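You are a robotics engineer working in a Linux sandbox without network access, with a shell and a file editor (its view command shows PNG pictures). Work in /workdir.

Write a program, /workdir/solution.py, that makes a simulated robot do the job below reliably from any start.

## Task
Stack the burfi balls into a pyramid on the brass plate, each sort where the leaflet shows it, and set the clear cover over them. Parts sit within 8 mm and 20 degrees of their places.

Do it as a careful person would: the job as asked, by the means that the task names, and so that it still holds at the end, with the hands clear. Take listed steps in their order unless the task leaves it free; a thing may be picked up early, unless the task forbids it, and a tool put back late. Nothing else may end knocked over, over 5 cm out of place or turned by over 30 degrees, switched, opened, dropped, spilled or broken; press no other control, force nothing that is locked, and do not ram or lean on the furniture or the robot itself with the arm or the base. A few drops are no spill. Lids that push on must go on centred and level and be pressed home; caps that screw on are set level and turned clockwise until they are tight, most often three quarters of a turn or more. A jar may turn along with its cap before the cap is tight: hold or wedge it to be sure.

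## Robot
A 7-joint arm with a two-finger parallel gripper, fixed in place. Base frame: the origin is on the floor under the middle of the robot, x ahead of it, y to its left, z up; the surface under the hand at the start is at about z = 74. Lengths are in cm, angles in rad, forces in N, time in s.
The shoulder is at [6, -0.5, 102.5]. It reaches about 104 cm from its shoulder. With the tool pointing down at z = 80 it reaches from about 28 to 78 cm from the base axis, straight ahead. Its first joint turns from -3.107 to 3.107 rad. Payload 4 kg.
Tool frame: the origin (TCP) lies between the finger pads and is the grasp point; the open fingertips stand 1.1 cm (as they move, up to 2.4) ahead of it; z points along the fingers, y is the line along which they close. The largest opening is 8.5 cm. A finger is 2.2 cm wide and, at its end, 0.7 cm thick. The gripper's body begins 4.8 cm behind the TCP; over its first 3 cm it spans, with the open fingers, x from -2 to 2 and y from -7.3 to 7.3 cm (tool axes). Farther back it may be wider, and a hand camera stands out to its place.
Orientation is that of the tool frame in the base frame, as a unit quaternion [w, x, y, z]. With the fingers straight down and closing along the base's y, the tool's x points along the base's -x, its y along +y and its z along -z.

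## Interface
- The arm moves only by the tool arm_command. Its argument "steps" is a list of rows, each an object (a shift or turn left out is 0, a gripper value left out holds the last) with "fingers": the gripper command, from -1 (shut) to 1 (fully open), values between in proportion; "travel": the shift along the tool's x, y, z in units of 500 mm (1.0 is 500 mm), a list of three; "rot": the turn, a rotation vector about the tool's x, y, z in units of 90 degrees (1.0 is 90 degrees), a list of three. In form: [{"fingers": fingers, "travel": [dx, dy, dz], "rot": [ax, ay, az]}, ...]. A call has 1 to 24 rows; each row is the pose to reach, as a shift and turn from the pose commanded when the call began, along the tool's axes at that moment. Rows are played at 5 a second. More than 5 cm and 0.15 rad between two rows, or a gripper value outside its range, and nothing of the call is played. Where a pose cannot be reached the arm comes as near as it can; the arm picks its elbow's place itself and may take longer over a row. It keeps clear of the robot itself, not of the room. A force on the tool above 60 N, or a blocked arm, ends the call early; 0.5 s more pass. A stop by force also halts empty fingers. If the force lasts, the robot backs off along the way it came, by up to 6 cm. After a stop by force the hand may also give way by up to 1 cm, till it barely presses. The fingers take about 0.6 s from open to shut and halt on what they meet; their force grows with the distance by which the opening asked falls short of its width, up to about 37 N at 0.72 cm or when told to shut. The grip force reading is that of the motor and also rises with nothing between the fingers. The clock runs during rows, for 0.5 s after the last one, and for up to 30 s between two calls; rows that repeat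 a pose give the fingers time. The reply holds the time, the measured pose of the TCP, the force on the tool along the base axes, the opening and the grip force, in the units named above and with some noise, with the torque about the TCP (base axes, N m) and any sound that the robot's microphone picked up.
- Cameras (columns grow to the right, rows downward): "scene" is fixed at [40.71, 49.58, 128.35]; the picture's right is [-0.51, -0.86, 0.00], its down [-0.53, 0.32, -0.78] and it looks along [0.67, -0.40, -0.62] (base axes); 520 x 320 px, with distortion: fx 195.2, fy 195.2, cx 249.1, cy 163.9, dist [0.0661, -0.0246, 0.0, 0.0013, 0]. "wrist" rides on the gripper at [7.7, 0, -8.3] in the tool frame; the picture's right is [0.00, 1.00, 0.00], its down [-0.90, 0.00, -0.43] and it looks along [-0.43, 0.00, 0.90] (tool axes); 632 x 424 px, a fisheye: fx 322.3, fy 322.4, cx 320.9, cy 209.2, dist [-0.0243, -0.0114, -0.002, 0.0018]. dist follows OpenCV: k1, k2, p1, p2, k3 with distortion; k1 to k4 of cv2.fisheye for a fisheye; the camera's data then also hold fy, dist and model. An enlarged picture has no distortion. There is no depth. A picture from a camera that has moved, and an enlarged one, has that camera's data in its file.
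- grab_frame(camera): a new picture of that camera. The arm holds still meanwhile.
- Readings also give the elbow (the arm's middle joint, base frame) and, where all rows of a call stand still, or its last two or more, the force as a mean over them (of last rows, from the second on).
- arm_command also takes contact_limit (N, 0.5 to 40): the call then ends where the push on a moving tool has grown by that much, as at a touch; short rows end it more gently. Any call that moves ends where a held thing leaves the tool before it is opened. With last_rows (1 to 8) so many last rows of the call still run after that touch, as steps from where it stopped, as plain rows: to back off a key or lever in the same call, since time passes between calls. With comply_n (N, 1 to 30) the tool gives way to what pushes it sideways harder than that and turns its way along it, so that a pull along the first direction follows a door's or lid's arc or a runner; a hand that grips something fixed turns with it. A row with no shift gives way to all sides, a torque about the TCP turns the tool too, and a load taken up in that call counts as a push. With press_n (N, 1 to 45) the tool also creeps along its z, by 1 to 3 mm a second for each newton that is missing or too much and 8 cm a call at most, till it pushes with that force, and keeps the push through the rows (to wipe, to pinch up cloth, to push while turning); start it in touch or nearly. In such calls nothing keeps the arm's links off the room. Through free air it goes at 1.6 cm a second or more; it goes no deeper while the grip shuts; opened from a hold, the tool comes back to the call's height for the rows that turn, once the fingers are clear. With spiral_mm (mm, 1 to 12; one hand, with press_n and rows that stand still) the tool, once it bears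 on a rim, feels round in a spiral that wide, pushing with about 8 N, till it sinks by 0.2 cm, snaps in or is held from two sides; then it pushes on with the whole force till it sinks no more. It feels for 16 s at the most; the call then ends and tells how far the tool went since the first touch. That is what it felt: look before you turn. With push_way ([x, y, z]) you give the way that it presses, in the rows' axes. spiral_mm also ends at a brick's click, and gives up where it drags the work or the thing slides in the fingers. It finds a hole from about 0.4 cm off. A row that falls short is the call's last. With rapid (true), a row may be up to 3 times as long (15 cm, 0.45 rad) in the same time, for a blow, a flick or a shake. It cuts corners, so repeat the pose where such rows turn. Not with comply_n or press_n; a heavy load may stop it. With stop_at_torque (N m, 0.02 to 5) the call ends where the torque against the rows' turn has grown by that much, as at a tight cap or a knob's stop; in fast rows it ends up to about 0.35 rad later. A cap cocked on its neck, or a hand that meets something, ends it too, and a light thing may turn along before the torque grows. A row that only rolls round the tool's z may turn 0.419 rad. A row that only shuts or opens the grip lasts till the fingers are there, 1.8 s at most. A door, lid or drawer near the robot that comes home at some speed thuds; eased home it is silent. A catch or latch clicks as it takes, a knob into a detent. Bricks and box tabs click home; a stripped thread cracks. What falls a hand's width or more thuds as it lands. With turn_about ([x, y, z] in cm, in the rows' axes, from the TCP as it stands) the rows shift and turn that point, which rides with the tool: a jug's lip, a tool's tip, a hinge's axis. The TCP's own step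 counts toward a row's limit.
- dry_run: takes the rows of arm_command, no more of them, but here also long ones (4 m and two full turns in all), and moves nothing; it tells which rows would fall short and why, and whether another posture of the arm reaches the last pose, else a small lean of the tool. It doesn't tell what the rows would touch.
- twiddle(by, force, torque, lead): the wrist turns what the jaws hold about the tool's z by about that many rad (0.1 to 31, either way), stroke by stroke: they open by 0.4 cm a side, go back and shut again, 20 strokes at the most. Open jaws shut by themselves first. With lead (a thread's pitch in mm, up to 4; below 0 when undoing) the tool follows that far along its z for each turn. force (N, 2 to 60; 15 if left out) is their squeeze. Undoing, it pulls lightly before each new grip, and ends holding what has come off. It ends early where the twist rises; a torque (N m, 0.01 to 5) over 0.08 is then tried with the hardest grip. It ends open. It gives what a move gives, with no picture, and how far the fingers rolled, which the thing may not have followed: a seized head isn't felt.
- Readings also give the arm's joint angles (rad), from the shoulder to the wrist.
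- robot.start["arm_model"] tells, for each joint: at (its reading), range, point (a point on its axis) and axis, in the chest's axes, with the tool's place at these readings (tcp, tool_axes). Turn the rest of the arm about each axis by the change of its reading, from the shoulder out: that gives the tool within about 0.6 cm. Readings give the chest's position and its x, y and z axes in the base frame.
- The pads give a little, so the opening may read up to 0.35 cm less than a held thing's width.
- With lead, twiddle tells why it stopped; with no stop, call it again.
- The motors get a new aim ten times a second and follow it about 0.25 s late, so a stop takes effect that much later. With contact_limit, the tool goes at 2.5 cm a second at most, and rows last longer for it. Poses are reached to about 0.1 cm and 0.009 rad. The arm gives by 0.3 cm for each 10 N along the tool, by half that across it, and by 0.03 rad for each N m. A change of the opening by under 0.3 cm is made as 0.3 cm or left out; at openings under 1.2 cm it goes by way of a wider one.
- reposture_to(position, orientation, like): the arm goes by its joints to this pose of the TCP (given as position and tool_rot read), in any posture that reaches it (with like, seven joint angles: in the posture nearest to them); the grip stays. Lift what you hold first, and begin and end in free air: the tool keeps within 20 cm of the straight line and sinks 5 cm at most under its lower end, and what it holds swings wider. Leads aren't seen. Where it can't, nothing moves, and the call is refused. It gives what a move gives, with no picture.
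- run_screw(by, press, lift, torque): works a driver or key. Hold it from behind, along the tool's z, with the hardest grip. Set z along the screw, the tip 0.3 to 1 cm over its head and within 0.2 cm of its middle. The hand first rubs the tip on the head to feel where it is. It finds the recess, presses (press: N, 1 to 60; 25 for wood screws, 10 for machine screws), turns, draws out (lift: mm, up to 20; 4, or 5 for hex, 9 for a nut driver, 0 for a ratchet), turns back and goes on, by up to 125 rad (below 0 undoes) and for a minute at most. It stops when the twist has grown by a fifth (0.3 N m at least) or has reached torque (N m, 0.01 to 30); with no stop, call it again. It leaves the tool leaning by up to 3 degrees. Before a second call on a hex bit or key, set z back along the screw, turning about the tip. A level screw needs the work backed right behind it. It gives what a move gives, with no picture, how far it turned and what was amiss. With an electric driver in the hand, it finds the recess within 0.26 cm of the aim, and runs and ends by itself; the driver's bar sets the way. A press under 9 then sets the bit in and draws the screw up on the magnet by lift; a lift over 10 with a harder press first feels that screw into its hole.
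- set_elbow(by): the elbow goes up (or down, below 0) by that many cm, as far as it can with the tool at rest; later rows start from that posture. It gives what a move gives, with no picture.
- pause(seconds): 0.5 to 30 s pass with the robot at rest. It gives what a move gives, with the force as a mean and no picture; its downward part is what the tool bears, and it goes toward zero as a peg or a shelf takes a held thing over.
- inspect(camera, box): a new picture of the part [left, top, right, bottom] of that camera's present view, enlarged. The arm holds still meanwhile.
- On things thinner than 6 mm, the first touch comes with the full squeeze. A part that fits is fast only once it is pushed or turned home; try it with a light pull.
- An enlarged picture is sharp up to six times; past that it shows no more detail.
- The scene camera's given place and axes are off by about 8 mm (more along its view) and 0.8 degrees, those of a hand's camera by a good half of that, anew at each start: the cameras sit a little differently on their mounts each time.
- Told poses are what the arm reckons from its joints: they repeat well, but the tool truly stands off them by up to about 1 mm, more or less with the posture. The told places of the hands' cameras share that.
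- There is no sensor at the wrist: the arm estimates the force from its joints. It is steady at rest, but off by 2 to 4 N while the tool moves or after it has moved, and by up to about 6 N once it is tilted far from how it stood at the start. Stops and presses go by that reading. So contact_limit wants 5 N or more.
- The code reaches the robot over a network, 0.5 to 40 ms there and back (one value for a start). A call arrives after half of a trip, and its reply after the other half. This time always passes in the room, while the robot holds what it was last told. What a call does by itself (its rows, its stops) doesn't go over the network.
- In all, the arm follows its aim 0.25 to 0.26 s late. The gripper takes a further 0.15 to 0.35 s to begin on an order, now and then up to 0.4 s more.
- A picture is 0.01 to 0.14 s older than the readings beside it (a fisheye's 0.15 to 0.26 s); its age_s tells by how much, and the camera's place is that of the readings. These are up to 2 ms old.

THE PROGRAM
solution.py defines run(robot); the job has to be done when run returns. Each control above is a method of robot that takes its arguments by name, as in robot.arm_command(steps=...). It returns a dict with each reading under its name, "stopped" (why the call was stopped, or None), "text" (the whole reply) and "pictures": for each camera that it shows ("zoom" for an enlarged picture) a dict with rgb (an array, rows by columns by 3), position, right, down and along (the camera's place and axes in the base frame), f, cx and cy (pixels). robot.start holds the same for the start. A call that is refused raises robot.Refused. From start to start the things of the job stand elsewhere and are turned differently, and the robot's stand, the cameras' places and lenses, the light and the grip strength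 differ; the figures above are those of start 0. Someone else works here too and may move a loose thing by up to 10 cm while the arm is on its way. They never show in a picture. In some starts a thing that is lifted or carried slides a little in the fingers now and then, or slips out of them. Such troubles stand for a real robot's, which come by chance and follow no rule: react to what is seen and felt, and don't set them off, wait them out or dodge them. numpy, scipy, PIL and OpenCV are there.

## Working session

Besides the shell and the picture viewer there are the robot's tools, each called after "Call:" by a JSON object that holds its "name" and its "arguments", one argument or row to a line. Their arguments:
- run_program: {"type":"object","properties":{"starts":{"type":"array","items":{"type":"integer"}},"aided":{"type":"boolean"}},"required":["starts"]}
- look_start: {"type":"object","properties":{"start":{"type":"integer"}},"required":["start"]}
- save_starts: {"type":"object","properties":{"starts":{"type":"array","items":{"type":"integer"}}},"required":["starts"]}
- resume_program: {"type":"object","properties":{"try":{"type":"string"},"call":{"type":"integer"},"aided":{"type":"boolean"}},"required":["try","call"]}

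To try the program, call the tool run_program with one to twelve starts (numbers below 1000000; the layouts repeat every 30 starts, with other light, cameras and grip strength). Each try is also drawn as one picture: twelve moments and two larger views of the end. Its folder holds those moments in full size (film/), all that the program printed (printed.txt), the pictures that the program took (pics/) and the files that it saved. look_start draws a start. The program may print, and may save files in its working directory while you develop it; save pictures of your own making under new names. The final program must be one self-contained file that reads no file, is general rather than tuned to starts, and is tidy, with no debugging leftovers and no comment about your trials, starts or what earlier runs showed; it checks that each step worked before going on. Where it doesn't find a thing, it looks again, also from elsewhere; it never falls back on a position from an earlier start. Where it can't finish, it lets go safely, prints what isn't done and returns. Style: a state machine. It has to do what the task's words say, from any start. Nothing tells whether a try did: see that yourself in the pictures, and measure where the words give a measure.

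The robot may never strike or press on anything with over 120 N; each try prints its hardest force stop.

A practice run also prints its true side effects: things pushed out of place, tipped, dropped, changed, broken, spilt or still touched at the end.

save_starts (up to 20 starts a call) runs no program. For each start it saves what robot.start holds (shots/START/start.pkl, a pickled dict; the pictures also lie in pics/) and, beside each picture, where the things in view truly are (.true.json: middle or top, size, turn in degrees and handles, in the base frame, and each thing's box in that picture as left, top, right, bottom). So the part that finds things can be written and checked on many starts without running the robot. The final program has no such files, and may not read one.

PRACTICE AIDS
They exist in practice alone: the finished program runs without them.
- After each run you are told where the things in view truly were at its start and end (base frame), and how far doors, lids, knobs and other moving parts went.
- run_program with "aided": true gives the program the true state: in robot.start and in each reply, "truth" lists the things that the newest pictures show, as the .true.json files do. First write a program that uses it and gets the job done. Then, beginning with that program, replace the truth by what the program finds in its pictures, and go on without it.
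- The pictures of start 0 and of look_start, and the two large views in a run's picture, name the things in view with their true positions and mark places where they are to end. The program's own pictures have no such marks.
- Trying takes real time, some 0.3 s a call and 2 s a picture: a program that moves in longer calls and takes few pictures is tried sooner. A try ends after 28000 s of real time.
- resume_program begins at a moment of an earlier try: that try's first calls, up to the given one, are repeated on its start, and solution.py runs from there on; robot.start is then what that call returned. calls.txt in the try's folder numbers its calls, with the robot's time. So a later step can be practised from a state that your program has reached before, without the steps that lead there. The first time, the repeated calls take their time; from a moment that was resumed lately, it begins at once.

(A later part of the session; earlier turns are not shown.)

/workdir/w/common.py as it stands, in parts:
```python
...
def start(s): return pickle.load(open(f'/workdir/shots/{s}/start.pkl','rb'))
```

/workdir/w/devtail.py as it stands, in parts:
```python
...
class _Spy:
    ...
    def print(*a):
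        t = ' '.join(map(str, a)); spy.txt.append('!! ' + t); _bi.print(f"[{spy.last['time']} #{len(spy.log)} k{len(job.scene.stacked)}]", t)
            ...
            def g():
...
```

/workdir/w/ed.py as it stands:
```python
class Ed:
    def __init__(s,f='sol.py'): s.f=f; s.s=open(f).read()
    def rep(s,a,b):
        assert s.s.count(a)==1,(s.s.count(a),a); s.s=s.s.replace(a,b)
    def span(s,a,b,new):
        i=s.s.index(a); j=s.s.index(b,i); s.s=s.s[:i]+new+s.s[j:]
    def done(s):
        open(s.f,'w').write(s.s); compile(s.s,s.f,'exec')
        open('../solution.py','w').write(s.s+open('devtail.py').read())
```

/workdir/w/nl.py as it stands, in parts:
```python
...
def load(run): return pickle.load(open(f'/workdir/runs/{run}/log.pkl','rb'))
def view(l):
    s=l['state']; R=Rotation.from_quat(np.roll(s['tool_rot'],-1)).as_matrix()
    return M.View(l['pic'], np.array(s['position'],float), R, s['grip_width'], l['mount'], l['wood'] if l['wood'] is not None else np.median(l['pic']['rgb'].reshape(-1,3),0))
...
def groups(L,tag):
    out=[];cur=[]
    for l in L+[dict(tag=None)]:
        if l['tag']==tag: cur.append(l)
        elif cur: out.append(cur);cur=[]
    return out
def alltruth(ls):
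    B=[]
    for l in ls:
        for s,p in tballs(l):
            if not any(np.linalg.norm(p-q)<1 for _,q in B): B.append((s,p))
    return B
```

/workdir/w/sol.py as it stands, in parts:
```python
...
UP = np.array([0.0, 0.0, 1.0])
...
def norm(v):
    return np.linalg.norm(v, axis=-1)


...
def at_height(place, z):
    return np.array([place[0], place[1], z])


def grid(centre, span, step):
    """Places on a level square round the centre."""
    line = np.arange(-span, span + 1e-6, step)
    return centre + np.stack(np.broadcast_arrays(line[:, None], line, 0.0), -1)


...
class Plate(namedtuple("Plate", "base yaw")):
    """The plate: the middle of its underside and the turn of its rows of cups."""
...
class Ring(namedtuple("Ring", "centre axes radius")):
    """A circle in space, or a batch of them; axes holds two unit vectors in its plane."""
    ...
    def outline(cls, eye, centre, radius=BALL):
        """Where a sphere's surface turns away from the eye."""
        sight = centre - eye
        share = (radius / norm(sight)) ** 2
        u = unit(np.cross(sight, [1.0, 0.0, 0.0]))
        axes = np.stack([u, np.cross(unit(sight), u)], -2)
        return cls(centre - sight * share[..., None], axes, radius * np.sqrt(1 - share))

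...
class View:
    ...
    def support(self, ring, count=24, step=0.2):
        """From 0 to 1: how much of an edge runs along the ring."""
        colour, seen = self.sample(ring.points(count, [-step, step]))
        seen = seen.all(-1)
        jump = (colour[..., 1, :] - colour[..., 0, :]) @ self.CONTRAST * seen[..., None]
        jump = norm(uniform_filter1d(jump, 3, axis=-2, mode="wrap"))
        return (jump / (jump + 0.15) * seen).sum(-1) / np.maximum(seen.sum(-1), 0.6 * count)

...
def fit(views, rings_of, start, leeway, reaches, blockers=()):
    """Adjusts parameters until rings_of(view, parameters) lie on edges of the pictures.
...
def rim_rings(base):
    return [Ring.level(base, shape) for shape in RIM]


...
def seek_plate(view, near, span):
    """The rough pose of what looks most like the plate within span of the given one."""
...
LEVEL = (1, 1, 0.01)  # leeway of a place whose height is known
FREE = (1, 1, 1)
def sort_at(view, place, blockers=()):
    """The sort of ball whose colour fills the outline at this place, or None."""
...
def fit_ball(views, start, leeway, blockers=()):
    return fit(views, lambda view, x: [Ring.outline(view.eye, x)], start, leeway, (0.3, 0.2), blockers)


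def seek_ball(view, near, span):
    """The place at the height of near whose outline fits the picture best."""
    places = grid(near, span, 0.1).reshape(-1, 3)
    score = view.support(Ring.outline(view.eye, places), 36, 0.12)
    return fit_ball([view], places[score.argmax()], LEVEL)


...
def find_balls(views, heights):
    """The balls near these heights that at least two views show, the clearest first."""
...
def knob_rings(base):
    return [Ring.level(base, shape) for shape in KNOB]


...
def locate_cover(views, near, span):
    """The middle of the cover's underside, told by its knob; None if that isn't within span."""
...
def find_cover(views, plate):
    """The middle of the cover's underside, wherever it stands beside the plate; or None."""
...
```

View /workdir/w/a.png

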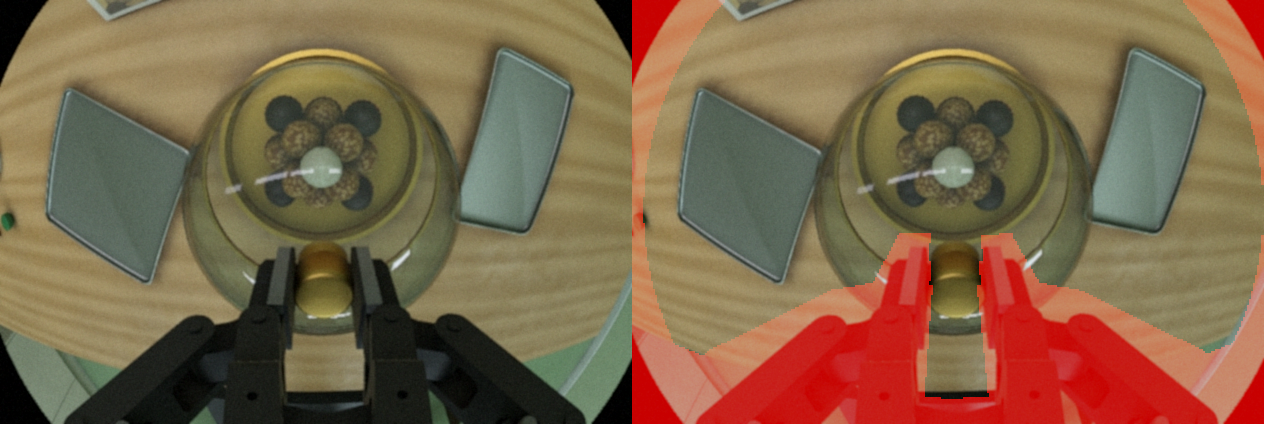

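Call:
{"name": "run_program", "arguments": {
  "starts": [33,41,43,44,45,46,48,49,6,14,16,17],
  "aided": true
}}

```text
start 33: the program ran to its end; ended at 540 s after 316 calls; force stops 0; side effects: none; picture: runs/011_start33/film.png
truly, at the start (base frame, cm): brass plate middle [71.2, 13.4, 74.8], turned -173.0 degrees; peanut burfi ball middle [60.9, 43.8, 76.0], turned 93.0 degrees; peanut burfi ball middle [66.4, 43.9, 76.0], turned 46.0 degrees; peanut burfi ball middle [72.4, 43.6, 76.0], turned -75.0 degrees; peanut burfi ball middle [60.6, 37.7, 76.0], turned -8.0 degrees; peanut burfi ball middle [66.8, 37.8, 76.0], turned -129.0 degrees; sesame burfi ball middle [57.1, -4.4, 76.0], turned -93.0 degrees; sesame burfi ball middle [58.7, -9.8, 76.0], turned 82.0 degrees; sesame burfi ball middle [65.2, -10.8, 76.0], turned 17.0 degrees; sesame burfi ball middle [68.8, -6.3, 76.0], turned -46.0 degrees; peanut burfi ball middle [72.4, 37.3, 76.0], turned 85.0 degrees; peanut burfi ball middle [60.0, 31.9, 76.0], turned 108.0 degrees; peanut burfi ball middle [66.5, 31.9, 76.0], turned -69.0 degrees; peanut burfi ball middle [72.5, 31.4, 76.0], turned -10.0 degrees; coconut burfi ball middle [63.0, -5.3, 76.0], turned -172.0 degrees; clear cover middle [64.9, -31.0, 80.1], turned -33.0 degrees
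truly, at the end (base frame, cm): brass plate middle [71.2, 13.4, 74.8], turned -173.0 degrees; peanut burfi ball middle [69.2, 15.0, 77.9], turned 58.0 degrees; peanut burfi ball middle [73.3, 11.8, 78.0], turned -14.0 degrees; peanut burfi ball middle [69.7, 11.4, 77.9], turned -143.0 degrees; peanut burfi ball middle [72.8, 15.4, 78.0], turned -91.0 degrees; peanut burfi ball middle [71.7, 9.8, 76.0], turned 177.0 degrees; sesame burfi ball middle [75.3, 10.3, 76.0], turned -111.0 degrees; sesame burfi ball middle [68.1, 9.4, 76.0], turned -22.0 degrees; sesame burfi ball middle [67.2, 16.6, 76.0], turned 6.0 degrees; sesame burfi ball middle [74.4, 17.4, 76.0], turned -152.0 degrees; peanut burfi ball middle [70.8, 17.0, 76.0], turned 20.0 degrees; peanut burfi ball middle [67.6, 13.0, 76.0], turned 88.0 degrees; coconut burfi ball middle [71.2, 13.4, 79.9], turned 126.0 degrees; clear cover middle [71.2, 13.5, 80.5], turned 7.0 degrees; steel tray middle [62.4, -7.7, 74.6], turned -100.0 degrees; leaflet middle [96.0, 12.3, 87.3], turned -91.0 degrees
[540.4 #118 k14] Done: the pyramid stands under its cover.

start 41: the program ran to its end; ended at 545 s after 316 calls; force stops 0; side effects: none; picture: runs/011_start41/film.png
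truly, at the start (base frame, cm): brass plate middle [71.2, 7.7, 74.8], turned -93.0 degrees; peanut burfi ball middle [55.7, 36.5, 76.0], turned 107.0 degrees; peanut burfi ball middle [61.1, 37.9, 76.0], turned 59.0 degrees; peanut burfi ball middle [67.0, 39.0, 76.0], turned -61.0 degrees; peanut burfi ball middle [56.8, 30.5, 76.0], turned 6.0 degrees; peanut burfi ball middle [62.8, 32.1, 76.0], turned -115.0 degrees; sesame burfi ball middle [57.1, -9.3, 76.0], turned -81.0 degrees; sesame burfi ball middle [59.8, -14.3, 76.0], turned 93.0 degrees; sesame burfi ball middle [66.4, -13.9, 76.0], turned 29.0 degrees; sesame burfi ball middle [69.0, -8.8, 76.0], turned -34.0 degrees; peanut burfi ball middle [68.4, 32.9, 76.0], turned 99.0 degrees; peanut burfi ball middle [57.6, 24.7, 76.0], turned 121.0 degrees; peanut burfi ball middle [63.9, 26.3, 76.0], turned -56.0 degrees; peanut burfi ball middle [69.8, 27.2, 76.0], turned 3.0 degrees; coconut burfi ball middle [63.1, -9.0, 76.0], turned -160.0 degrees; clear cover middle [86.6, -24.5, 80.1], turned 159.0 degrees
truly, at the end (base frame, cm): brass plate middle [71.2, 7.7, 74.8], turned -93.0 degrees; peanut burfi ball middle [69.5, 9.5, 78.0], turned 56.0 degrees; peanut burfi ball middle [72.9, 5.8, 77.9], turned 7.0 degrees; peanut burfi ball middle [69.2, 5.9, 78.0], turned -155.0 degrees; peanut burfi ball middle [73.1, 9.3, 77.9], turned -88.0 degrees; peanut burfi ball middle [71.0, 4.1, 76.0], turned -180.0 degrees; sesame burfi ball middle [74.6, 3.9, 76.0], turned -100.0 degrees; sesame burfi ball middle [67.4, 4.2, 76.0], turned -3.0 degrees; sesame burfi ball middle [67.8, 11.4, 76.0], turned 11.0 degrees; sesame burfi ball middle [74.9, 11.1, 76.0], turned -151.0 degrees; peanut burfi ball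 middle [71.4, 11.2, 76.0], turned 36.0 degrees; peanut burfi ball middle [67.6, 7.9, 76.0], turned 104.0 degrees; coconut burfi ball middle [71.2, 7.6, 79.9], turned 132.0 degrees; clear cover middle [71.2, 7.6, 80.5], turned -178.0 degrees; steel tray middle [63.0, -11.5, 74.6], turned -88.0 degrees; steel tray middle [62.5, 32.0, 74.6], turned -79.0 degrees
[545.1 #118 k14] Done: the pyramid stands under its cover.

start 43: the program ran to its end; ended at 552 s after 321 calls; force stops 0; side effects: none; picture: runs/011_start43/film.png
truly, at the start (base frame, cm): brass plate middle [46.2, 7.7, 74.8], turned -98.0 degrees; peanut burfi ball middle [55.3, 41.6, 76.0], turned 98.0 degrees; peanut burfi ball middle [60.8, 42.2, 76.0], turned 50.0 degrees; peanut burfi ball middle [66.8, 42.3, 76.0], turned -70.0 degrees; peanut burfi ball middle [55.5, 35.5, 76.0], turned -3.0 degrees; peanut burfi ball middle [61.6, 36.1, 76.0], turned -124.0 degrees; sesame burfi ball middle [57.3, -10.9, 76.0], turned -99.0 degrees; sesame burfi ball middle [58.4, -16.5, 76.0], turned 76.0 degrees; sesame burfi ball middle [64.8, -18.1, 76.0], turned 11.0 degrees; sesame burfi ball middle [68.8, -14.1, 76.0], turned -52.0 degrees; peanut burfi ball middle [67.3, 36.1, 76.0], turned 90.0 degrees; peanut burfi ball middle [55.3, 29.7, 76.0], turned 112.0 degrees; peanut burfi ball middle [61.8, 30.2, 76.0], turned -65.0 degrees; peanut burfi ball middle [67.8, 30.2, 76.0], turned -6.0 degrees; coconut burfi ball middle [63.1, -12.4, 76.0], turned -178.0 degrees; clear cover middle [52.0, -37.5, 80.1], turned 142.0 degrees
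truly, at the end (base frame, cm): brass plate middle [46.2, 7.7, 74.8], turned -98.0 degrees; peanut burfi ball middle [48.2, 9.3, 78.0], turned 90.0 degrees; peanut burfi ball middle [47.8, 5.7, 77.9], turned -9.0 degrees; peanut burfi ball middle [44.6, 9.7, 78.0], turned -143.0 degrees; peanut burfi ball middle [42.7, 8.2, 76.0], turned -42.0 degrees; peanut burfi ball middle [45.7, 4.1, 76.0], turned 163.0 degrees; sesame burfi ball middle [50.3, 10.8, 76.0], turned 147.0 degrees; sesame burfi ball middle [49.3, 3.6, 76.0], turned 54.0 degrees; sesame burfi ball middle [42.2, 4.6, 76.0], turned -98.0 degrees; sesame burfi ball middle [43.2, 11.8, 76.0], turned -77.0 degrees; peanut burfi ball middle [44.2, 6.2, 78.0], turned 81.0 degrees; peanut burfi ball middle [46.7, 11.3, 76.0], turned -74.0 degrees; coconut burfi ball middle [46.2, 7.7, 79.9], turned -158.0 degrees; clear cover middle [46.2, 7.7, 80.5], turned -168.0 degrees; steel tray middle [62.3, -14.8, 74.6], turned -106.0 degrees; steel tray middle [61.4, 36.1, 74.6], turned -88.0 degrees
[552.1 #118 k14] Done: the pyramid stands under its cover.

start 44: the program ran to its end; ended at 606 s after 317 calls; force stops 0; side effects: none; picture: runs/011_start44/film.png
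truly, at the start (base frame, cm): brass plate middle [60.7, 3.6, 74.8], turned -88.0 degrees; peanut burfi ball middle [49.7, 35.2, 76.0], turned 112.0 degrees; peanut burfi ball middle [55.0, 37.1, 76.0], turned 64.0 degrees; peanut burfi ball middle [60.8, 38.7, 76.0], turned -56.0 degrees; peanut burfi ball middle [51.3, 29.3, 76.0], turned 11.0 degrees; peanut burfi ball middle [57.2, 31.4, 76.0], turned -111.0 degrees; sesame burfi ball middle [54.4, -13.6, 76.0], turned -79.0 degrees; sesame burfi ball middle [57.3, -18.4, 76.0], turned 96.0 degrees; sesame burfi ball middle [63.9, -17.7, 76.0], turned 32.0 degrees; sesame burfi ball middle [66.3, -12.6, 76.0], turned -32.0 degrees; peanut burfi ball middle [62.7, 32.7, 76.0], turned 104.0 degrees; peanut burfi ball middle [52.6, 23.7, 76.0], turned 126.0 degrees; peanut burfi ball middle [58.8, 25.7, 76.0], turned -51.0 degrees; peanut burfi ball middle [64.6, 27.1, 76.0], turned 8.0 degrees; coconut burfi ball middle [60.4, -13.0, 76.0], turned -158.0 degrees; clear cover middle [56.7, -39.2, 80.1], turned -158.0 degrees
truly, at the end (base frame, cm): brass plate middle [60.7, 3.6, 74.8], turned -88.0 degrees; peanut burfi ball middle [59.0, 1.7, 77.9], turned 21.0 degrees; peanut burfi ball middle [62.6, 1.8, 78.0], turned 23.0 degrees; peanut burfi ball middle [58.9, 5.3, 78.0], turned -97.0 degrees; peanut burfi ball middle [60.6, 7.2, 76.0], turned -47.0 degrees; peanut burfi ball middle [60.9, 0.0, 76.0], turned -168.0 degrees; sesame burfi ball middle [64.5, 0.1, 76.0], turned -88.0 degrees; sesame burfi ball middle [57.2, -0.2, 76.0], turned 1.0 degrees; sesame burfi ball middle [57.0, 7.1, 76.0], turned 22.0 degrees; sesame burfi ball middle [64.2, 7.3, 76.0], turned -139.0 degrees; peanut burfi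 ball middle [62.4, 5.4, 78.0], turned 51.0 degrees; peanut burfi ball middle [64.3, 3.7, 76.0], turned -71.0 degrees; peanut burfi ball middle [57.1, 3.5, 76.0], turned -15.0 degrees; coconut burfi ball middle [60.7, 3.5, 79.9], turned 137.0 degrees; clear cover middle [60.7, 3.5, 80.5], turned -117.0 degrees; steel tray middle [60.4, -15.5, 74.6], turned -85.0 degrees
[605.6 #118 k14] Done: the pyramid stands under its cover.

start 45: the program did not end by itself; ended at 62 s after 49 calls; force stops 0; side effects: none; picture: runs/011_start45/film.png
truly, at the start (base frame, cm): brass plate middle [61.6, 7.8, 74.8], turned 171.0 degrees; peanut burfi ball middle [40.3, 38.8, 76.0], turned 94.0 degrees; peanut burfi ball middle [45.8, 39.0, 76.0], turned 46.0 degrees; peanut burfi ball middle [51.8, 38.7, 76.0], turned -74.0 degrees; peanut burfi ball middle [40.0, 32.7, 76.0], turned -7.0 degrees; peanut burfi ball middle [46.2, 32.9, 76.0], turned -129.0 degrees; sesame burfi ball middle [54.4, -9.9, 76.0], turned -84.0 degrees; sesame burfi ball middle [56.8, -15.0, 76.0], turned 91.0 degrees; sesame burfi ball middle [63.4, -14.9, 76.0], turned 26.0 degrees; sesame burfi ball middle [66.2, -9.9, 76.0], turned -37.0 degrees; peanut burfi ball middle [51.8, 32.5, 76.0], turned 86.0 degrees; peanut burfi ball middle [39.5, 26.9, 76.0], turned 108.0 degrees; peanut burfi ball middle [46.0, 27.0, 76.0], turned -69.0 degrees; peanut burfi ball middle [52.0, 26.5, 76.0], turned -10.0 degrees; coconut burfi ball middle [60.3, -9.8, 76.0], turned -163.0 degrees; clear cover middle [65.6, -33.0, 80.1], turned 179.0 degrees
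truly, at the end (base frame, cm): brass plate middle [61.6, 7.8, 74.8], turned 171.0 degrees; peanut burfi ball middle [40.3, 38.8, 76.0], turned 94.0 degrees; peanut burfi ball middle [45.8, 39.0, 76.0], turned 46.0 degrees; peanut burfi ball middle [51.8, 38.7, 76.0], turned -74.0 degrees; peanut burfi ball middle [40.0, 32.7, 76.0], turned -7.0 degrees; peanut burfi ball middle [46.2, 32.9, 76.0], turned -129.0 degrees; sesame burfi ball middle [54.4, -9.9, 76.0], turned -84.0 degrees; sesame burfi ball middle [56.8, -15.0, 76.0], turned 91.0 degrees; sesame burfi ball middle [63.4, -14.9, 76.0], turned 26.0 degrees; sesame burfi ball middle [66.2, -9.9, 76.0], turned -37.0 degrees; peanut burfi ball middle [51.8, 32.5, 76.0], turned 86.0 degrees; peanut burfi ball middle [39.5, 26.9, 76.0], turned 108.0 degrees; peanut burfi ball middle [46.0, 27.0, 76.0], turned -69.0 degrees; peanut burfi ball middle [52.0, 26.5, 76.0], turned -10.0 degrees; coconut burfi ball middle [60.3, -9.8, 76.0], turned -163.0 degrees; clear cover middle [65.6, -33.0, 80.1], turned 179.0 degrees

start 46: the program ran to its end; ended at 654 s after 370 calls; force stops 0; side effects: none; picture: runs/011_start46/film.png
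truly, at the start (base frame, cm): brass plate middle [67.5, 6.9, 74.8], turned -90.0 degrees; peanut burfi ball middle [54.1, 37.7, 76.0], turned 107.0 degrees; peanut burfi ball middle [59.5, 39.2, 76.0], turned 60.0 degrees; peanut burfi ball middle [65.4, 40.3, 76.0], turned -61.0 degrees; peanut burfi ball middle [55.3, 31.7, 76.0], turned 6.0 degrees; peanut burfi ball middle [61.3, 33.3, 76.0], turned -115.0 degrees; sesame burfi ball middle [55.4, -9.4, 76.0], turned -93.0 degrees; sesame burfi ball middle [57.0, -14.8, 76.0], turned 82.0 degrees; sesame burfi ball middle [63.5, -15.7, 76.0], turned 18.0 degrees; sesame burfi ball middle [67.1, -11.2, 76.0], turned -46.0 degrees; peanut burfi ball middle [66.9, 34.2, 76.0], turned 99.0 degrees; peanut burfi ball middle [56.2, 25.9, 76.0], turned 122.0 degrees; peanut burfi ball middle [62.5, 27.5, 76.0], turned -55.0 degrees; peanut burfi ball middle [68.4, 28.5, 76.0], turned 4.0 degrees; coconut burfi ball middle [61.2, -10.2, 76.0], turned -172.0 degrees; clear cover middle [61.4, -36.6, 80.1], turned 81.0 degrees
truly, at the end (base frame, cm): brass plate middle [67.5, 6.9, 74.8], turned -90.0 degrees; peanut burfi ball middle [65.7, 8.7, 77.9], turned 59.0 degrees; peanut burfi ball middle [65.7, 5.1, 77.9], turned -33.0 degrees; peanut burfi ball middle [69.3, 5.1, 77.9], turned -107.0 degrees; peanut burfi ball middle [69.4, 8.7, 77.9], turned -84.0 degrees; peanut burfi ball middle [67.5, 10.5, 76.0], turned -180.0 degrees; sesame burfi ball middle [71.1, 3.3, 76.0], turned -113.0 degrees; sesame burfi ball middle [63.9, 3.3, 76.0], turned -24.0 degrees; sesame burfi ball middle [63.9, 10.5, 76.0], turned -1.0 degrees; sesame burfi ball middle [71.1, 10.5, 76.0], turned -154.0 degrees; peanut burfi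 ball middle [67.5, 3.3, 76.0], turned 39.0 degrees; peanut burfi ball middle [63.9, 6.9, 76.0], turned 97.0 degrees; peanut burfi ball middle [71.1, 6.9, 76.0], turned -22.0 degrees; coconut burfi ball middle [67.5, 6.9, 79.8], turned 124.0 degrees; clear cover middle [67.5, 6.7, 80.5], turned 129.0 degrees; leaflet middle [91.2, 3.7, 87.3], turned -91.0 degrees
[521.1 #114 k14] pick_cover: the knob isn't between the fingers
[653.8 #143 k14] Done: the pyramid stands under its cover.

start 48: the program ran to its end; ended at 532 s after 314 calls; force stops 0; side effects: none; picture: runs/011_start48/film.png
truly, at the start (base frame, cm): brass plate middle [65.5, 4.8, 74.8], turned -88.0 degrees; peanut burfi ball middle [52.4, 33.5, 76.0], turned 113.0 degrees; peanut burfi ball middle [57.6, 35.4, 76.0], turned 66.0 degrees; peanut burfi ball middle [63.3, 37.2, 76.0], turned -55.0 degrees; peanut burfi ball middle [54.1, 27.6, 76.0], turned 12.0 degrees; peanut burfi ball middle [59.9, 29.8, 76.0], turned -109.0 degrees; sesame burfi ball middle [63.7, -17.2, 76.0], turned -97.0 degrees; sesame burfi ball middle [64.9, -22.7, 76.0], turned 78.0 degrees; sesame burfi ball middle [71.4, -24.1, 76.0], turned 13.0 degrees; sesame burfi ball middle [75.2, -19.9, 76.0], turned -50.0 degrees; peanut burfi ball middle [65.4, 31.3, 76.0], turned 105.0 degrees; peanut burfi ball middle [55.5, 21.9, 76.0], turned 128.0 degrees; peanut burfi ball middle [61.7, 24.1, 76.0], turned -49.0 degrees; peanut burfi ball middle [67.4, 25.7, 76.0], turned 9.0 degrees; coconut burfi ball middle [69.5, -18.4, 76.0], turned -176.0 degrees; clear cover middle [70.6, -44.9, 80.1], turned -131.0 degrees
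truly, at the end (base frame, cm): brass plate middle [65.5, 4.8, 74.8], turned -88.0 degrees; peanut burfi ball middle [63.8, 2.9, 77.9], turned 24.0 degrees; peanut burfi ball middle [67.4, 3.1, 77.9], turned 22.0 degrees; peanut burfi ball middle [63.7, 6.6, 78.0], turned -96.0 degrees; peanut burfi ball middle [65.4, 8.4, 76.0], turned -47.0 degrees; peanut burfi ball middle [65.7, 1.2, 76.0], turned -165.0 degrees; sesame burfi ball middle [69.0, 8.5, 76.0], turned 160.0 degrees; sesame burfi ball middle [61.8, 8.3, 76.0], turned 69.0 degrees; sesame burfi ball middle [62.1, 1.1, 76.0], turned -87.0 degrees; sesame burfi ball middle [69.3, 1.3, 76.0], turned -60.0 degrees; peanut burfi ball middle [67.3, 6.7, 77.9], turned 20.0 degrees; peanut burfi ball middle [65.5, 4.8, 76.0], turned -104.0 degrees; peanut burfi ball middle [61.9, 4.7, 76.0], turned -9.0 degrees; coconut burfi ball middle [65.5, 4.7, 79.8], turned 128.0 degrees; clear cover middle [65.5, 4.9, 80.5], turned -92.0 degrees; steel tray middle [59.7, 29.7, 74.6], turned -72.0 degrees
[532.2 #118 k14] Done: the pyramid stands under its cover.

start 49: the program did not end by itself; ended at 72 s after 49 calls; force stops 0; side effects: none; picture: runs/011_start49/film.png
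truly, at the start (base frame, cm): brass plate middle [67.2, 8.7, 74.8], turned -99.0 degrees; peanut burfi ball middle [57.2, 38.3, 76.0], turned 93.0 degrees; peanut burfi ball middle [62.8, 38.4, 76.0], turned 45.0 degrees; peanut burfi ball middle [68.8, 38.0, 76.0], turned -75.0 degrees; peanut burfi ball middle [56.8, 32.2, 76.0], turned -8.0 degrees; peanut burfi ball middle [63.0, 32.3, 76.0], turned -130.0 degrees; sesame burfi ball middle [66.6, -9.9, 76.0], turned -83.0 degrees; sesame burfi ball middle [69.1, -15.0, 76.0], turned 91.0 degrees; sesame burfi ball middle [75.8, -14.8, 76.0], turned 27.0 degrees; sesame burfi ball middle [78.5, -9.8, 76.0], turned -36.0 degrees; peanut burfi ball middle [68.7, 31.7, 76.0], turned 85.0 degrees; peanut burfi ball middle [56.2, 26.4, 76.0], turned 107.0 degrees; peanut burfi ball middle [62.7, 26.4, 76.0], turned -70.0 degrees; peanut burfi ball middle [68.7, 25.8, 76.0], turned -11.0 degrees; coconut burfi ball middle [72.6, -9.7, 76.0], turned -162.0 degrees; clear cover middle [65.6, -36.5, 80.1], turned -24.0 degrees
truly, at the end (base frame, cm): brass plate middle [67.2, 8.7, 74.8], turned -99.0 degrees; peanut burfi ball middle [57.2, 38.3, 76.0], turned 93.0 degrees; peanut burfi ball middle [62.8, 38.4, 76.0], turned 45.0 degrees; peanut burfi ball middle [68.8, 38.0, 76.0], turned -75.0 degrees; peanut burfi ball middle [56.8, 32.2, 76.0], turned -8.0 degrees; peanut burfi ball middle [63.0, 32.3, 76.0], turned -130.0 degrees; sesame burfi ball middle [66.6, -9.9, 76.0], turned -83.0 degrees; sesame burfi ball middle [69.1, -15.0, 76.0], turned 91.0 degrees; sesame burfi ball middle [75.8, -14.8, 76.0], turned 27.0 degrees; sesame burfi ball middle [78.5, -9.8, 76.0], turned -36.0 degrees; peanut burfi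 ball middle [68.7, 31.7, 76.0], turned 85.0 degrees; peanut burfi ball middle [56.2, 26.4, 76.0], turned 107.0 degrees; peanut burfi ball middle [62.7, 26.4, 76.0], turned -70.0 degrees; peanut burfi ball middle [68.7, 25.8, 76.0], turned -11.0 degrees; coconut burfi ball middle [72.6, -9.7, 76.0], turned -162.0 degrees; clear cover middle [65.6, -36.5, 80.1], turned -24.0 degrees

start 6: the program ran to its end; ended at 541 s after 314 calls; force stops 0; side effects: none; picture: runs/011_start6/film.png
truly, at the start (base frame, cm): brass plate middle [60.0, -1.9, 74.8], turned 171.0 degrees; peanut burfi ball middle [56.8, 29.1, 76.0], turned 97.0 degrees; peanut burfi ball middle [62.3, 29.6, 76.0], turned 49.0 degrees; peanut burfi ball middle [68.3, 29.7, 76.0], turned -71.0 degrees; peanut burfi ball middle [56.8, 23.0, 76.0], turned -4.0 degrees; peanut burfi ball middle [63.0, 23.5, 76.0], turned -125.0 degrees; sesame burfi ball middle [58.6, -20.2, 76.0], turned -84.0 degrees; sesame burfi ball middle [61.1, -25.3, 76.0], turned 91.0 degrees; sesame burfi ball middle [67.7, -25.2, 76.0], turned 27.0 degrees; sesame burfi ball middle [70.5, -20.2, 76.0], turned -37.0 degrees; peanut burfi ball middle [68.7, 23.4, 76.0], turned 89.0 degrees; peanut burfi ball middle [56.6, 17.2, 76.0], turned 111.0 degrees; peanut burfi ball middle [63.1, 17.6, 76.0], turned -65.0 degrees; peanut burfi ball middle [69.1, 17.5, 76.0], turned -7.0 degrees; coconut burfi ball middle [64.6, -20.2, 76.0], turned -163.0 degrees; clear cover middle [73.2, -44.3, 80.1], turned 120.0 degrees
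truly, at the end (base frame, cm): brass plate middle [60.0, -1.9, 74.8], turned 171.0 degrees; peanut burfi ball middle [57.9, -3.4, 78.0], turned -1.0 degrees; peanut burfi ball middle [61.5, -4.0, 77.9], turned -10.0 degrees; peanut burfi ball middle [58.5, 0.2, 78.0], turned -130.0 degrees; peanut burfi ball middle [60.6, 1.7, 76.0], turned -78.0 degrees; peanut burfi ball middle [59.4, -5.5, 76.0], turned 152.0 degrees; sesame burfi ball middle [64.1, 1.1, 76.0], turned 171.0 degrees; sesame burfi ball middle [57.0, 2.2, 76.0], turned 79.0 degrees; sesame burfi ball middle [55.8, -4.9, 76.0], turned -80.0 degrees; sesame burfi ball middle [63.0, -6.1, 76.0], turned -59.0 degrees; peanut burfi ball middle [62.1, -0.4, 77.9], turned -11.0 degrees; peanut burfi ball middle [60.0, -1.9, 76.0], turned 46.0 degrees; peanut burfi ball middle [56.4, -1.3, 76.0], turned -49.0 degrees; coconut burfi ball middle [60.0, -1.9, 79.9], turned 135.0 degrees; clear cover middle [60.0, -2.0, 80.5], turned 151.0 degrees; steel tray middle [64.4, -22.6, 74.6], turned -90.0 degrees
[541.2 #118 k14] Done: the pyramid stands under its cover.

start 14: the program ran to its end; ended at 542 s after 315 calls; force stops 0; side effects: none; picture: runs/011_start14/film.png
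truly, at the start (base frame, cm): brass plate middle [60.7, 3.6, 74.8], turned -88.0 degrees; peanut burfi ball middle [49.7, 35.2, 76.0], turned 112.0 degrees; peanut burfi ball middle [55.0, 37.1, 76.0], turned 64.0 degrees; peanut burfi ball middle [60.8, 38.7, 76.0], turned -56.0 degrees; peanut burfi ball middle [51.4, 29.3, 76.0], turned 11.0 degrees; peanut burfi ball middle [57.2, 31.4, 76.0], turned -111.0 degrees; sesame burfi ball middle [54.4, -13.6, 76.0], turned -79.0 degrees; sesame burfi ball middle [57.3, -18.5, 76.0], turned 96.0 degrees; sesame burfi ball middle [63.9, -17.8, 76.0], turned 32.0 degrees; sesame burfi ball middle [66.3, -12.6, 76.0], turned -32.0 degrees; peanut burfi ball middle [62.7, 32.7, 76.0], turned 104.0 degrees; peanut burfi ball middle [52.6, 23.7, 76.0], turned 126.0 degrees; peanut burfi ball middle [58.8, 25.7, 76.0], turned -51.0 degrees; peanut burfi ball middle [64.6, 27.1, 76.0], turned 8.0 degrees; coconut burfi ball middle [60.4, -13.0, 76.0], turned -158.0 degrees; clear cover middle [56.7, -39.2, 80.1], turned -158.0 degrees
truly, at the end (base frame, cm): brass plate middle [60.7, 3.6, 74.8], turned -88.0 degrees; peanut burfi ball middle [59.0, 1.7, 77.9], turned 19.0 degrees; peanut burfi ball middle [62.6, 1.8, 77.9], turned 19.0 degrees; peanut burfi ball middle [58.8, 5.3, 77.9], turned -96.0 degrees; peanut burfi ball middle [60.6, 7.2, 76.0], turned -48.0 degrees; peanut burfi ball middle [60.8, -0.1, 76.0], turned -171.0 degrees; sesame burfi ball middle [64.5, 0.1, 76.0], turned -88.0 degrees; sesame burfi ball middle [57.2, -0.2, 76.0], turned 1.0 degrees; sesame burfi ball middle [57.0, 7.0, 76.0], turned 20.0 degrees; sesame burfi ball middle [64.2, 7.3, 76.0], turned -138.0 degrees; peanut burfi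 ball middle [62.4, 5.5, 78.0], turned 19.0 degrees; peanut burfi ball middle [60.7, 3.6, 76.0], turned 70.0 degrees; peanut burfi ball middle [64.3, 3.7, 76.0], turned -73.0 degrees; peanut burfi ball middle [57.1, 3.4, 76.0], turned -13.0 degrees; coconut burfi ball middle [60.7, 3.5, 79.9], turned 137.0 degrees; clear cover middle [60.7, 3.5, 80.5], turned -116.0 degrees
[542.4 #118 k14] Done: the pyramid stands under its cover.

start 16: the program ran to its end; ended at 530 s after 315 calls; force stops 0; side effects: none; picture: runs/011_start16/film.png
truly, at the start (base frame, cm): brass plate middle [67.5, 6.9, 74.8], turned -90.0 degrees; peanut burfi ball middle [54.1, 37.7, 76.0], turned 107.0 degrees; peanut burfi ball middle [59.5, 39.2, 76.0], turned 60.0 degrees; peanut burfi ball middle [65.4, 40.3, 76.0], turned -61.0 degrees; peanut burfi ball middle [55.3, 31.7, 76.0], turned 6.0 degrees; peanut burfi ball middle [61.3, 33.3, 76.0], turned -115.0 degrees; sesame burfi ball middle [55.4, -9.4, 76.0], turned -93.0 degrees; sesame burfi ball middle [57.0, -14.8, 76.0], turned 82.0 degrees; sesame burfi ball middle [63.5, -15.7, 76.0], turned 18.0 degrees; sesame burfi ball middle [67.1, -11.2, 76.0], turned -46.0 degrees; peanut burfi ball middle [66.9, 34.2, 76.0], turned 99.0 degrees; peanut burfi ball middle [56.2, 25.9, 76.0], turned 122.0 degrees; peanut burfi ball middle [62.5, 27.5, 76.0], turned -55.0 degrees; peanut burfi ball middle [68.4, 28.5, 76.0], turned 4.0 degrees; coconut burfi ball middle [61.2, -10.2, 76.0], turned -172.0 degrees; clear cover middle [61.4, -36.6, 80.1], turned 81.0 degrees
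truly, at the end (base frame, cm): brass plate middle [67.5, 6.9, 74.8], turned -90.0 degrees; peanut burfi ball middle [65.8, 8.7, 78.0], turned 59.0 degrees; peanut burfi ball middle [65.7, 5.1, 77.9], turned -34.0 degrees; peanut burfi ball middle [69.3, 5.1, 77.9], turned -109.0 degrees; peanut burfi ball middle [69.4, 8.7, 77.9], turned -82.0 degrees; peanut burfi ball middle [67.6, 10.5, 76.0], turned -177.0 degrees; sesame burfi ball middle [71.2, 3.3, 76.0], turned -113.0 degrees; sesame burfi ball middle [63.9, 3.3, 76.0], turned -24.0 degrees; sesame burfi ball middle [64.0, 10.5, 76.0], turned 2.0 degrees; sesame burfi ball middle [71.2, 10.5, 76.0], turned -153.0 degrees; peanut burfi ball middle [67.5, 3.3, 76.0], turned 38.0 degrees; peanut burfi ball middle [64.0, 6.9, 76.0], turned 93.0 degrees; coconut burfi ball middle [67.6, 6.9, 79.9], turned 124.0 degrees; clear cover middle [67.6, 6.9, 80.5], turned 123.0 degrees; steel tray middle [60.7, -12.6, 74.6], turned -99.0 degrees; leaflet middle [91.2, 3.7, 87.3], turned -91.0 degrees
[530.0 #118 k14] Done: the pyramid stands under its cover.

start 17: the program ran to its end; ended at 524 s after 314 calls; force stops 0; side effects: none; picture: runs/011_start17/film.png
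truly, at the start (base frame, cm): brass plate middle [55.9, 3.0, 74.8], turned 179.0 degrees; peanut burfi ball middle [54.1, 34.2, 76.0], turned 79.0 degrees; peanut burfi ball middle [59.5, 32.9, 76.0], turned 31.0 degrees; peanut burfi ball middle [65.2, 31.1, 76.0], turned -89.0 degrees; peanut burfi ball middle [52.3, 28.3, 76.0], turned -22.0 degrees; peanut burfi ball middle [58.3, 26.9, 76.0], turned -143.0 degrees; sesame burfi ball middle [49.7, -13.7, 76.0], turned -99.0 degrees; sesame burfi ball middle [50.7, -19.3, 76.0], turned 75.0 degrees; sesame burfi ball middle [57.1, -21.0, 76.0], turned 11.0 degrees; sesame burfi ball middle [61.1, -17.0, 76.0], turned -53.0 degrees; peanut burfi ball middle [63.6, 25.0, 76.0], turned 71.0 degrees; peanut burfi ball middle [50.3, 22.9, 76.0], turned 93.0 degrees; peanut burfi ball middle [56.6, 21.2, 76.0], turned -83.0 degrees; peanut burfi ball middle [62.2, 19.3, 76.0], turned -25.0 degrees; coconut burfi ball middle [55.5, -15.3, 76.0], turned -179.0 degrees; clear cover middle [61.0, -39.9, 80.1], turned -56.0 degrees
truly, at the end (base frame, cm): brass plate middle [55.9, 3.0, 74.8], turned 179.0 degrees; peanut burfi ball middle [54.1, 4.8, 77.9], turned 32.0 degrees; peanut burfi ball middle [57.7, 1.1, 77.9], turned -12.0 degrees; peanut burfi ball middle [54.1, 1.2, 77.9], turned 180.0 degrees; peanut burfi ball middle [57.7, 4.7, 78.0], turned -113.0 degrees; peanut burfi ball middle [55.9, -0.6, 76.0], turned 153.0 degrees; sesame burfi ball middle [59.5, 6.5, 76.0], turned 155.0 degrees; sesame burfi ball middle [52.3, 6.7, 76.0], turned 64.0 degrees; sesame burfi ball middle [52.2, -0.6, 76.0], turned -92.0 degrees; sesame burfi ball middle [59.5, -0.7, 76.0], turned -64.0 degrees; peanut burfi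 ball middle [56.0, 6.6, 76.0], turned 14.0 degrees; peanut burfi ball middle [52.3, 3.0, 76.0], turned 64.0 degrees; coconut burfi ball middle [55.8, 3.0, 79.9], turned 127.0 degrees; clear cover middle [55.8, 3.0, 80.5], turned -20.0 degrees; steel tray middle [54.6, -17.6, 74.6], turned -106.0 degrees; steel tray middle [58.0, 26.9, 74.6], turned -107.0 degrees
[524.3 #118 k14] Done: the pyramid stands under its cover.
```

```bash
cd /workdir; for s in 45 49; do ls -la runs/011_start$s; cat runs/011_start$s/printed.txt; tail -4 runs/011_start$s/calls.txt | cut -c1-200; done; free -m; nproc; dmesg 2>/dev/null | tail -5; cat /sys/fs/cgroup/memory.events /sys/fs/cgroup/memory.max /sys/fs/cgroup/memory.peak 2>/dev/null; df -h /workdir | tail -1; du -sh runs
```

```text
total 1376
drwxr-xr-x  4 agent agent    4096 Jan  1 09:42 .
drwxr-xr-x 51 agent agent    4096 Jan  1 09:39 ..
-rw-r--r--  1 agent agent    1041 Jan  1  1970 calls.txt
drwxr-xr-x  2 agent agent    4096 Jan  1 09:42 film
-rw-r--r--  1 agent agent 1334828 Jan  1  1970 film.png
drwxr-xr-x  2 agent agent    4096 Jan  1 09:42 pics
-rw-r--r--  1 agent agent       0 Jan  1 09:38 printed.txt
-rw-r--r--  1 agent agent   51893 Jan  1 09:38 solution.py
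46 60.0 s arm_command
47 60.0 s grab_frame
48 62.1 s arm_command
49 62.1 s grab_frame
total 1456
drwxr-xr-x  4 agent agent    4096 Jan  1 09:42 .
drwxr-xr-x 51 agent agent    4096 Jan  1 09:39 ..
-rw-r--r--  1 agent agent    1046 Jan  1  1970 calls.txt
drwxr-xr-x  2 agent agent    4096 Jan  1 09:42 film
-rw-r--r--  1 agent agent 1415299 Jan  1  1970 film.png
drwxr-xr-x  2 agent agent    4096 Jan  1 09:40 pics
-rw-r--r--  1 agent agent       0 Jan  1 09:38 printed.txt
-rw-r--r--  1 agent agent   51893 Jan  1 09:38 solution.py
46 70.2 s arm_command
47 70.3 s grab_frame
48 72.4 s arm_command
49 72.4 s grab_frame
               total        used        free      shared  buff/cache   available
Mem:            3984         295        3767          13          91        3689
Swap:              0           0           0
2
/dev/vda        252G  7.9G   74G  10% /
6.5G	runs
```

```bash
cd /workdir; for s in 44 33; do grep -E "survey|review|choose k0" runs/011_start$s/notes.txt | cut -c1-120; done; tail -22 runs/011_start46/notes.txt | cut -c1-160; diff <(cat w/sol.py w/devtail.py) solution.py && echo same
```

```text
22.7 #6 survey k0 mount [-0.04 -0.09  0.45  0.    0.    0.  ] wood [189. 167. 106.]
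64.0 #24 review k0
77.9 #27 choose k0 loose 16 cover [ 56.7  -39.16  74.  ][('s', [57.4, -18.4, 76.0]), ('s', [54.4, -13.5, 75.9]), ('s', [
30.1 #6 survey k0 mount [ 0.22 -0.57 -0.   -0.    0.01 -0.  ] wood [158. 143.  95.]
72.8 #24 review k0
112.1 #27 choose k0 loose 14 cover [ 64.82 -31.02  74.  ][('s', [57.0, -4.4, 75.9]), ('p', [60.0, 31.8, 75.9]), ('p', [6
483.6 #105 choose k13 loose 2 cover [ 61.42 -36.6   74.  ]
483.6 #105 aim k13
489.5 #107 pick k13 coconut [ 61.26 -10.22  76.  ] hold [0.  0.  1.7] turn 165 w 4.28 plate [67.57  6.86] -0.4
495.7 #108 carry k13 coconut [ 61.26 -10.22  76.  ] hold [-0.01  0.    1.72] turn 165 w 3.19 plate [67.57  6.86] -0.4
500.1 #109 set_down k13 coconut [ 61.26 -10.22  76.  ] hold [-0.01  0.    1.72] turn 84 w 3.19 plate [67.56  6.83] -0.4
507.5 #110 check_stack k14 coconut [ 61.26 -10.22  76.  ] hold [-0.01  0.    1.72] turn 84 w 3.89 plate [67.6   6.86] -0.4
509.4 #111 choose k14 loose 1 cover [ 61.42 -36.6   74.  ]
509.4 #111 aim_cover k14 [ 61.42 -36.6   74.  ] Plate(base=array([67.55,  6.87, 74.  ]), yaw=np.float64(-0.00722062179926989))
517.1 #113 pick_cover k14 [ 61.41 -36.57  74.  ] Plate(base=array([67.55,  6.87, 74.  ]), yaw=np.float64(-0.00722062179926989))
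!! pick_cover: the knob isn't between the fingers
521.1 #114 recover k14 [ 61.41 -36.57  74.  ] Plate(base=array([67.55,  6.87, 74.  ]), yaw=np.float64(-0.00722062179926989))
527.0 #114 find_plate k14
533.1 #115 survey k14 mount [-0.07  0.18  0.47 -0.    0.    0.01] wood [145. 125.  75.]
573.7 #133 review k14
606.4 #136 choose k14 loose 1 cover [ 55.86 -43.4   74.  ][('c', [70.5, 64.4, 75.9])]
606.4 #136 aim_cover k14 [ 55.86 -43.4   74.  ] Plate(base=array([67.52,  6.83, 74.  ]), yaw=np.float64(-0.008281195462768972))
620.1 #138 pick_cover k14 [ 55.86 -43.38  74.  ] Plate(base=array([67.52,  6.83, 74.  ]), yaw=np.float64(-0.008281195462768972))
626.2 #139 carry_cover k14 [ 55.86 -43.38  74.  ] Plate(base=array([67.52,  6.83, 74.  ]), yaw=np.float64(-0.008281195462768972))
635.6 #140 seat_cover k14 [ 55.86 -43.38  74.  ] Plate(base=array([67.54,  6.83, 74.  ]), yaw=np.float64(-0.008281195462768972))
645.2 #140 check_cover k14 [ 55.86 -43.38  74.  ] Plate(base=array([67.54,  6.83, 74.  ]), yaw=np.float64(-0.008281195462768972))
653.8 #143 finish k14 [67.52  6.69 74.36] Plate(base=array([67.57,  6.85, 74.  ]), yaw=np.float64(-0.008281195462768972))
!! Done: the pyramid stands under its cover.
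same
```

```bash
cd /workdir/w; cat > d10.py <<'EOF'
import os; os.environ['OMP_NUM_THREADS']='1';os.environ['OPENBLAS_NUM_THREADS']='1'
from nl import *
import tracemalloc,time,resource
L=load('011_start44'); g=groups(L,'survey')[0]; r=groups(L,'review')[0]; c=groups(L,'check_cover')[0]; f=groups(L,'find_plate')[0]; del L
plate=M.Plate(*g[0]['plate'])
def m(name,f):
    tracemalloc.start(); t=time.process_time(); x=f(); dt=time.process_time()-t; print(name,'%.1f s'%dt,'peak %d MB'%(tracemalloc.get_traced_memory()[1]/1e6)); tracemalloc.stop(); return x
vs=m('views',lambda:[view(l) for l in g])
B=m('find_balls',lambda:M.find_balls(vs,[M.REST])); print(len(B))
m('find_cover',lambda:M.find_cover(vs,plate))
rv=[view(l) for l in r]; m('review',lambda:M.find_balls(rv,[M.REST,M.REST+M.RISE]))
cv=[view(l) for l in c]; m('locate',lambda:M.locate_cover(cv,plate.base+.4*M.UP,2.5))
v=view(f[0]); m('seek_plate',lambda:M.seek_plate(v,M.Plate(M.at_height(v.tcp,74),0),26))
print('max rss MB',resource.getrusage(resource.RUSAGE_SELF).ru_maxrss/1e3)
EOF
python d10.py
```

```text
views 0.4 s peak 95 MB
find_balls 41.7 s peak 484 MB
16
find_cover 1.3 s peak 5 MB
review 7.6 s peak 185 MB
locate 0.7 s peak 88 MB
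seek_plate 0.6 s peak 185 MB
max rss MB 706.32
```

```bash
cd /workdir/w; python - <<'EOF'
from ed import Ed
e=Ed()
e.rep('''def best_places(places, score, count):
    """The places of the highest peaks of a score on a grid."""
    peaks = (score == maximum_filter(score, 9)) & (score > 0)
''','''def scan(score_of, places):
    """The scores of a grid's places, taken a few rows at a time to spare memory."""
    return np.concatenate([score_of(rows) for rows in np.array_split(places, len(places) // 8 + 1)])


def best_places(places, score, count):
    """The places of the highest peaks of a score on a grid."""
    peaks = (score == maximum_filter(score, 7)) & (score > 0)
''')
e.rep('''    rim = sum(view.support(ring, 48) for ring in rim_rings(places)[::3])
''','''    rim = scan(lambda rows: sum(view.support(ring, 48) for ring in rim_rings(rows)[::3]), places)
''')
e.rep('''        places = grid(at_height(view.eye, height), 1.2 * (view.eye[2] - height), 0.3)
        score = view.support(Ring.outline(view.eye, places))
        for place in best_places(places, score * (score > 0.4), 50):
            if sort_at(view, place):
                place = fit_ball([view], place, LEVEL)
''','''        places = grid(at_height(view.eye, height), view.eye[2] - height, 0.4)
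        score = scan(lambda rows: view.support(Ring.outline(view.eye, rows), 16, 0.3), places)
        for place in best_places(places, score * (score > 0.42), 50):
            if sort_at(view, place):
                place = seek_ball(view, place, 0.3)
''')
e.rep('''    places = (grid(near, span, 0.15)[..., None, :] + np.outer(heights, UP)).reshape(-1, 3)
    score = sum(view.support(ring, 24, 0.12) for view in views for ring in knob_rings(places))
    leeway = FREE if len(views) > 1 else LEVEL
    base = fit(views, lambda _, x: knob_rings(x), places[score.argmax()], leeway, (0.25, 0.15))
''','''    places = grid(near, span, 0.15)[..., None, :] + np.outer(heights, UP)
    score = scan(lambda rows: sum(v.support(ring, 24, 0.12) for v in views for ring in knob_rings(rows)), places)
    start, leeway = places.reshape(-1, 3)[score.argmax()], FREE if len(views) > 1 else LEVEL
    base = fit(views, lambda _, x: knob_rings(x), start, leeway, (0.25, 0.15))
''')
e.done()
EOF
python d10.py
cat > d11.py <<'EOF'
import os; os.environ['OMP_NUM_THREADS']='1';os.environ['OPENBLAS_NUM_THREADS']='1'
from nl import *
import glob,time,sys
for run in sorted(glob.glob(f'../runs/{sys.argv[1]}_*/log.pkl')):
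    L=load(run.split('/')[-2])
    for g in groups(L,'survey'):
        vs=[view(l) for l in g]; plate=M.Plate(*g[0]['plate']); t=time.process_time()
        F=[b for b in M.find_balls(vs,[M.REST]) if M.norm((b.place-plate.base)[:2])>9.8]; dt=time.process_time()-t
        T=[(s,p) for s,p in alltruth(g) if M.norm((p-plate.base)[:2])>9.8]
        err=[min([M.norm(b.place-p) for b in F if b.sort==s],default=9) for s,p in T]
        c=M.find_cover(vs,plate); tc=[t['centre'] for l in g for t in l['truth'] if 'cover' in t['name']]
        print(run.split('/')[-2],'%.1fs'%dt,len(T),'maxerr %.2f'%max(err,default=0),'false',[(b.sort,b.place.round(0).tolist()) for b in F if not any(M.norm(b.place-p)<1 for _,p in T)],'cover',None if c is None else (c-tc[0])[:2],flush=True)
EOF
python d11.py 011
```

```text
views 0.3 s peak 95 MB
find_balls 33.5 s peak 6 MB
15
find_cover 1.3 s peak 5 MB
review 6.1 s peak 3 MB
locate 0.6 s peak 18 MB
seek_plate 0.6 s peak 11 MB
max rss MB 252.356
011_start14 10.2s 14 maxerr 0.29 false [] cover [ 0.03 -0.13]
011_start16 9.8s 14 maxerr 0.17 false [('coconut', [70.0, 64.0, 76.0])] cover [-0.    0.04]
011_start17 9.3s 14 maxerr 0.26 false [('coconut', [65.0, 60.0, 76.0])] cover [-0.04  0.06]
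011_start33 7.3s 14 maxerr 0.24 false [] cover [-0.08 -0.02]
011_start41 7.5s 14 maxerr 0.13 false [('coconut', [75.0, 65.0, 76.0]), ('coconut', [53.0, 38.0, 75.0])] cover [0.   0.02]
011_start43 8.7s 14 maxerr 0.24 false [('coconut', [66.0, 65.0, 76.0])] cover [-0.04 -0.05]
011_start44 8.8s 14 maxerr 0.18 false [('coconut', [65.0, 60.0, 76.0])] cover [-0.    0.04]
011_start46 8.2s 14 maxerr 0.17 false [('coconut', [70.0, 64.0, 76.0]), ('coconut', [82.0, 2.0, 77.0])] cover [ 0.02 -0.  ]
011_start46 7.8s 0 maxerr 0.00 false [('coconut', [70.0, 64.0, 76.0]), ('coconut', [82.0, 2.0, 77.0])] cover [ 0.06 -0.1 ]
011_start48 8.5s 14 maxerr 0.20 false [('coconut', [75.0, 60.0, 76.0])] cover [-0.01  0.05]
011_start6 9.6s 14 maxerr 0.20 false [('coconut', [71.0, 55.0, 76.0])] cover [0.04 0.1 ]
```

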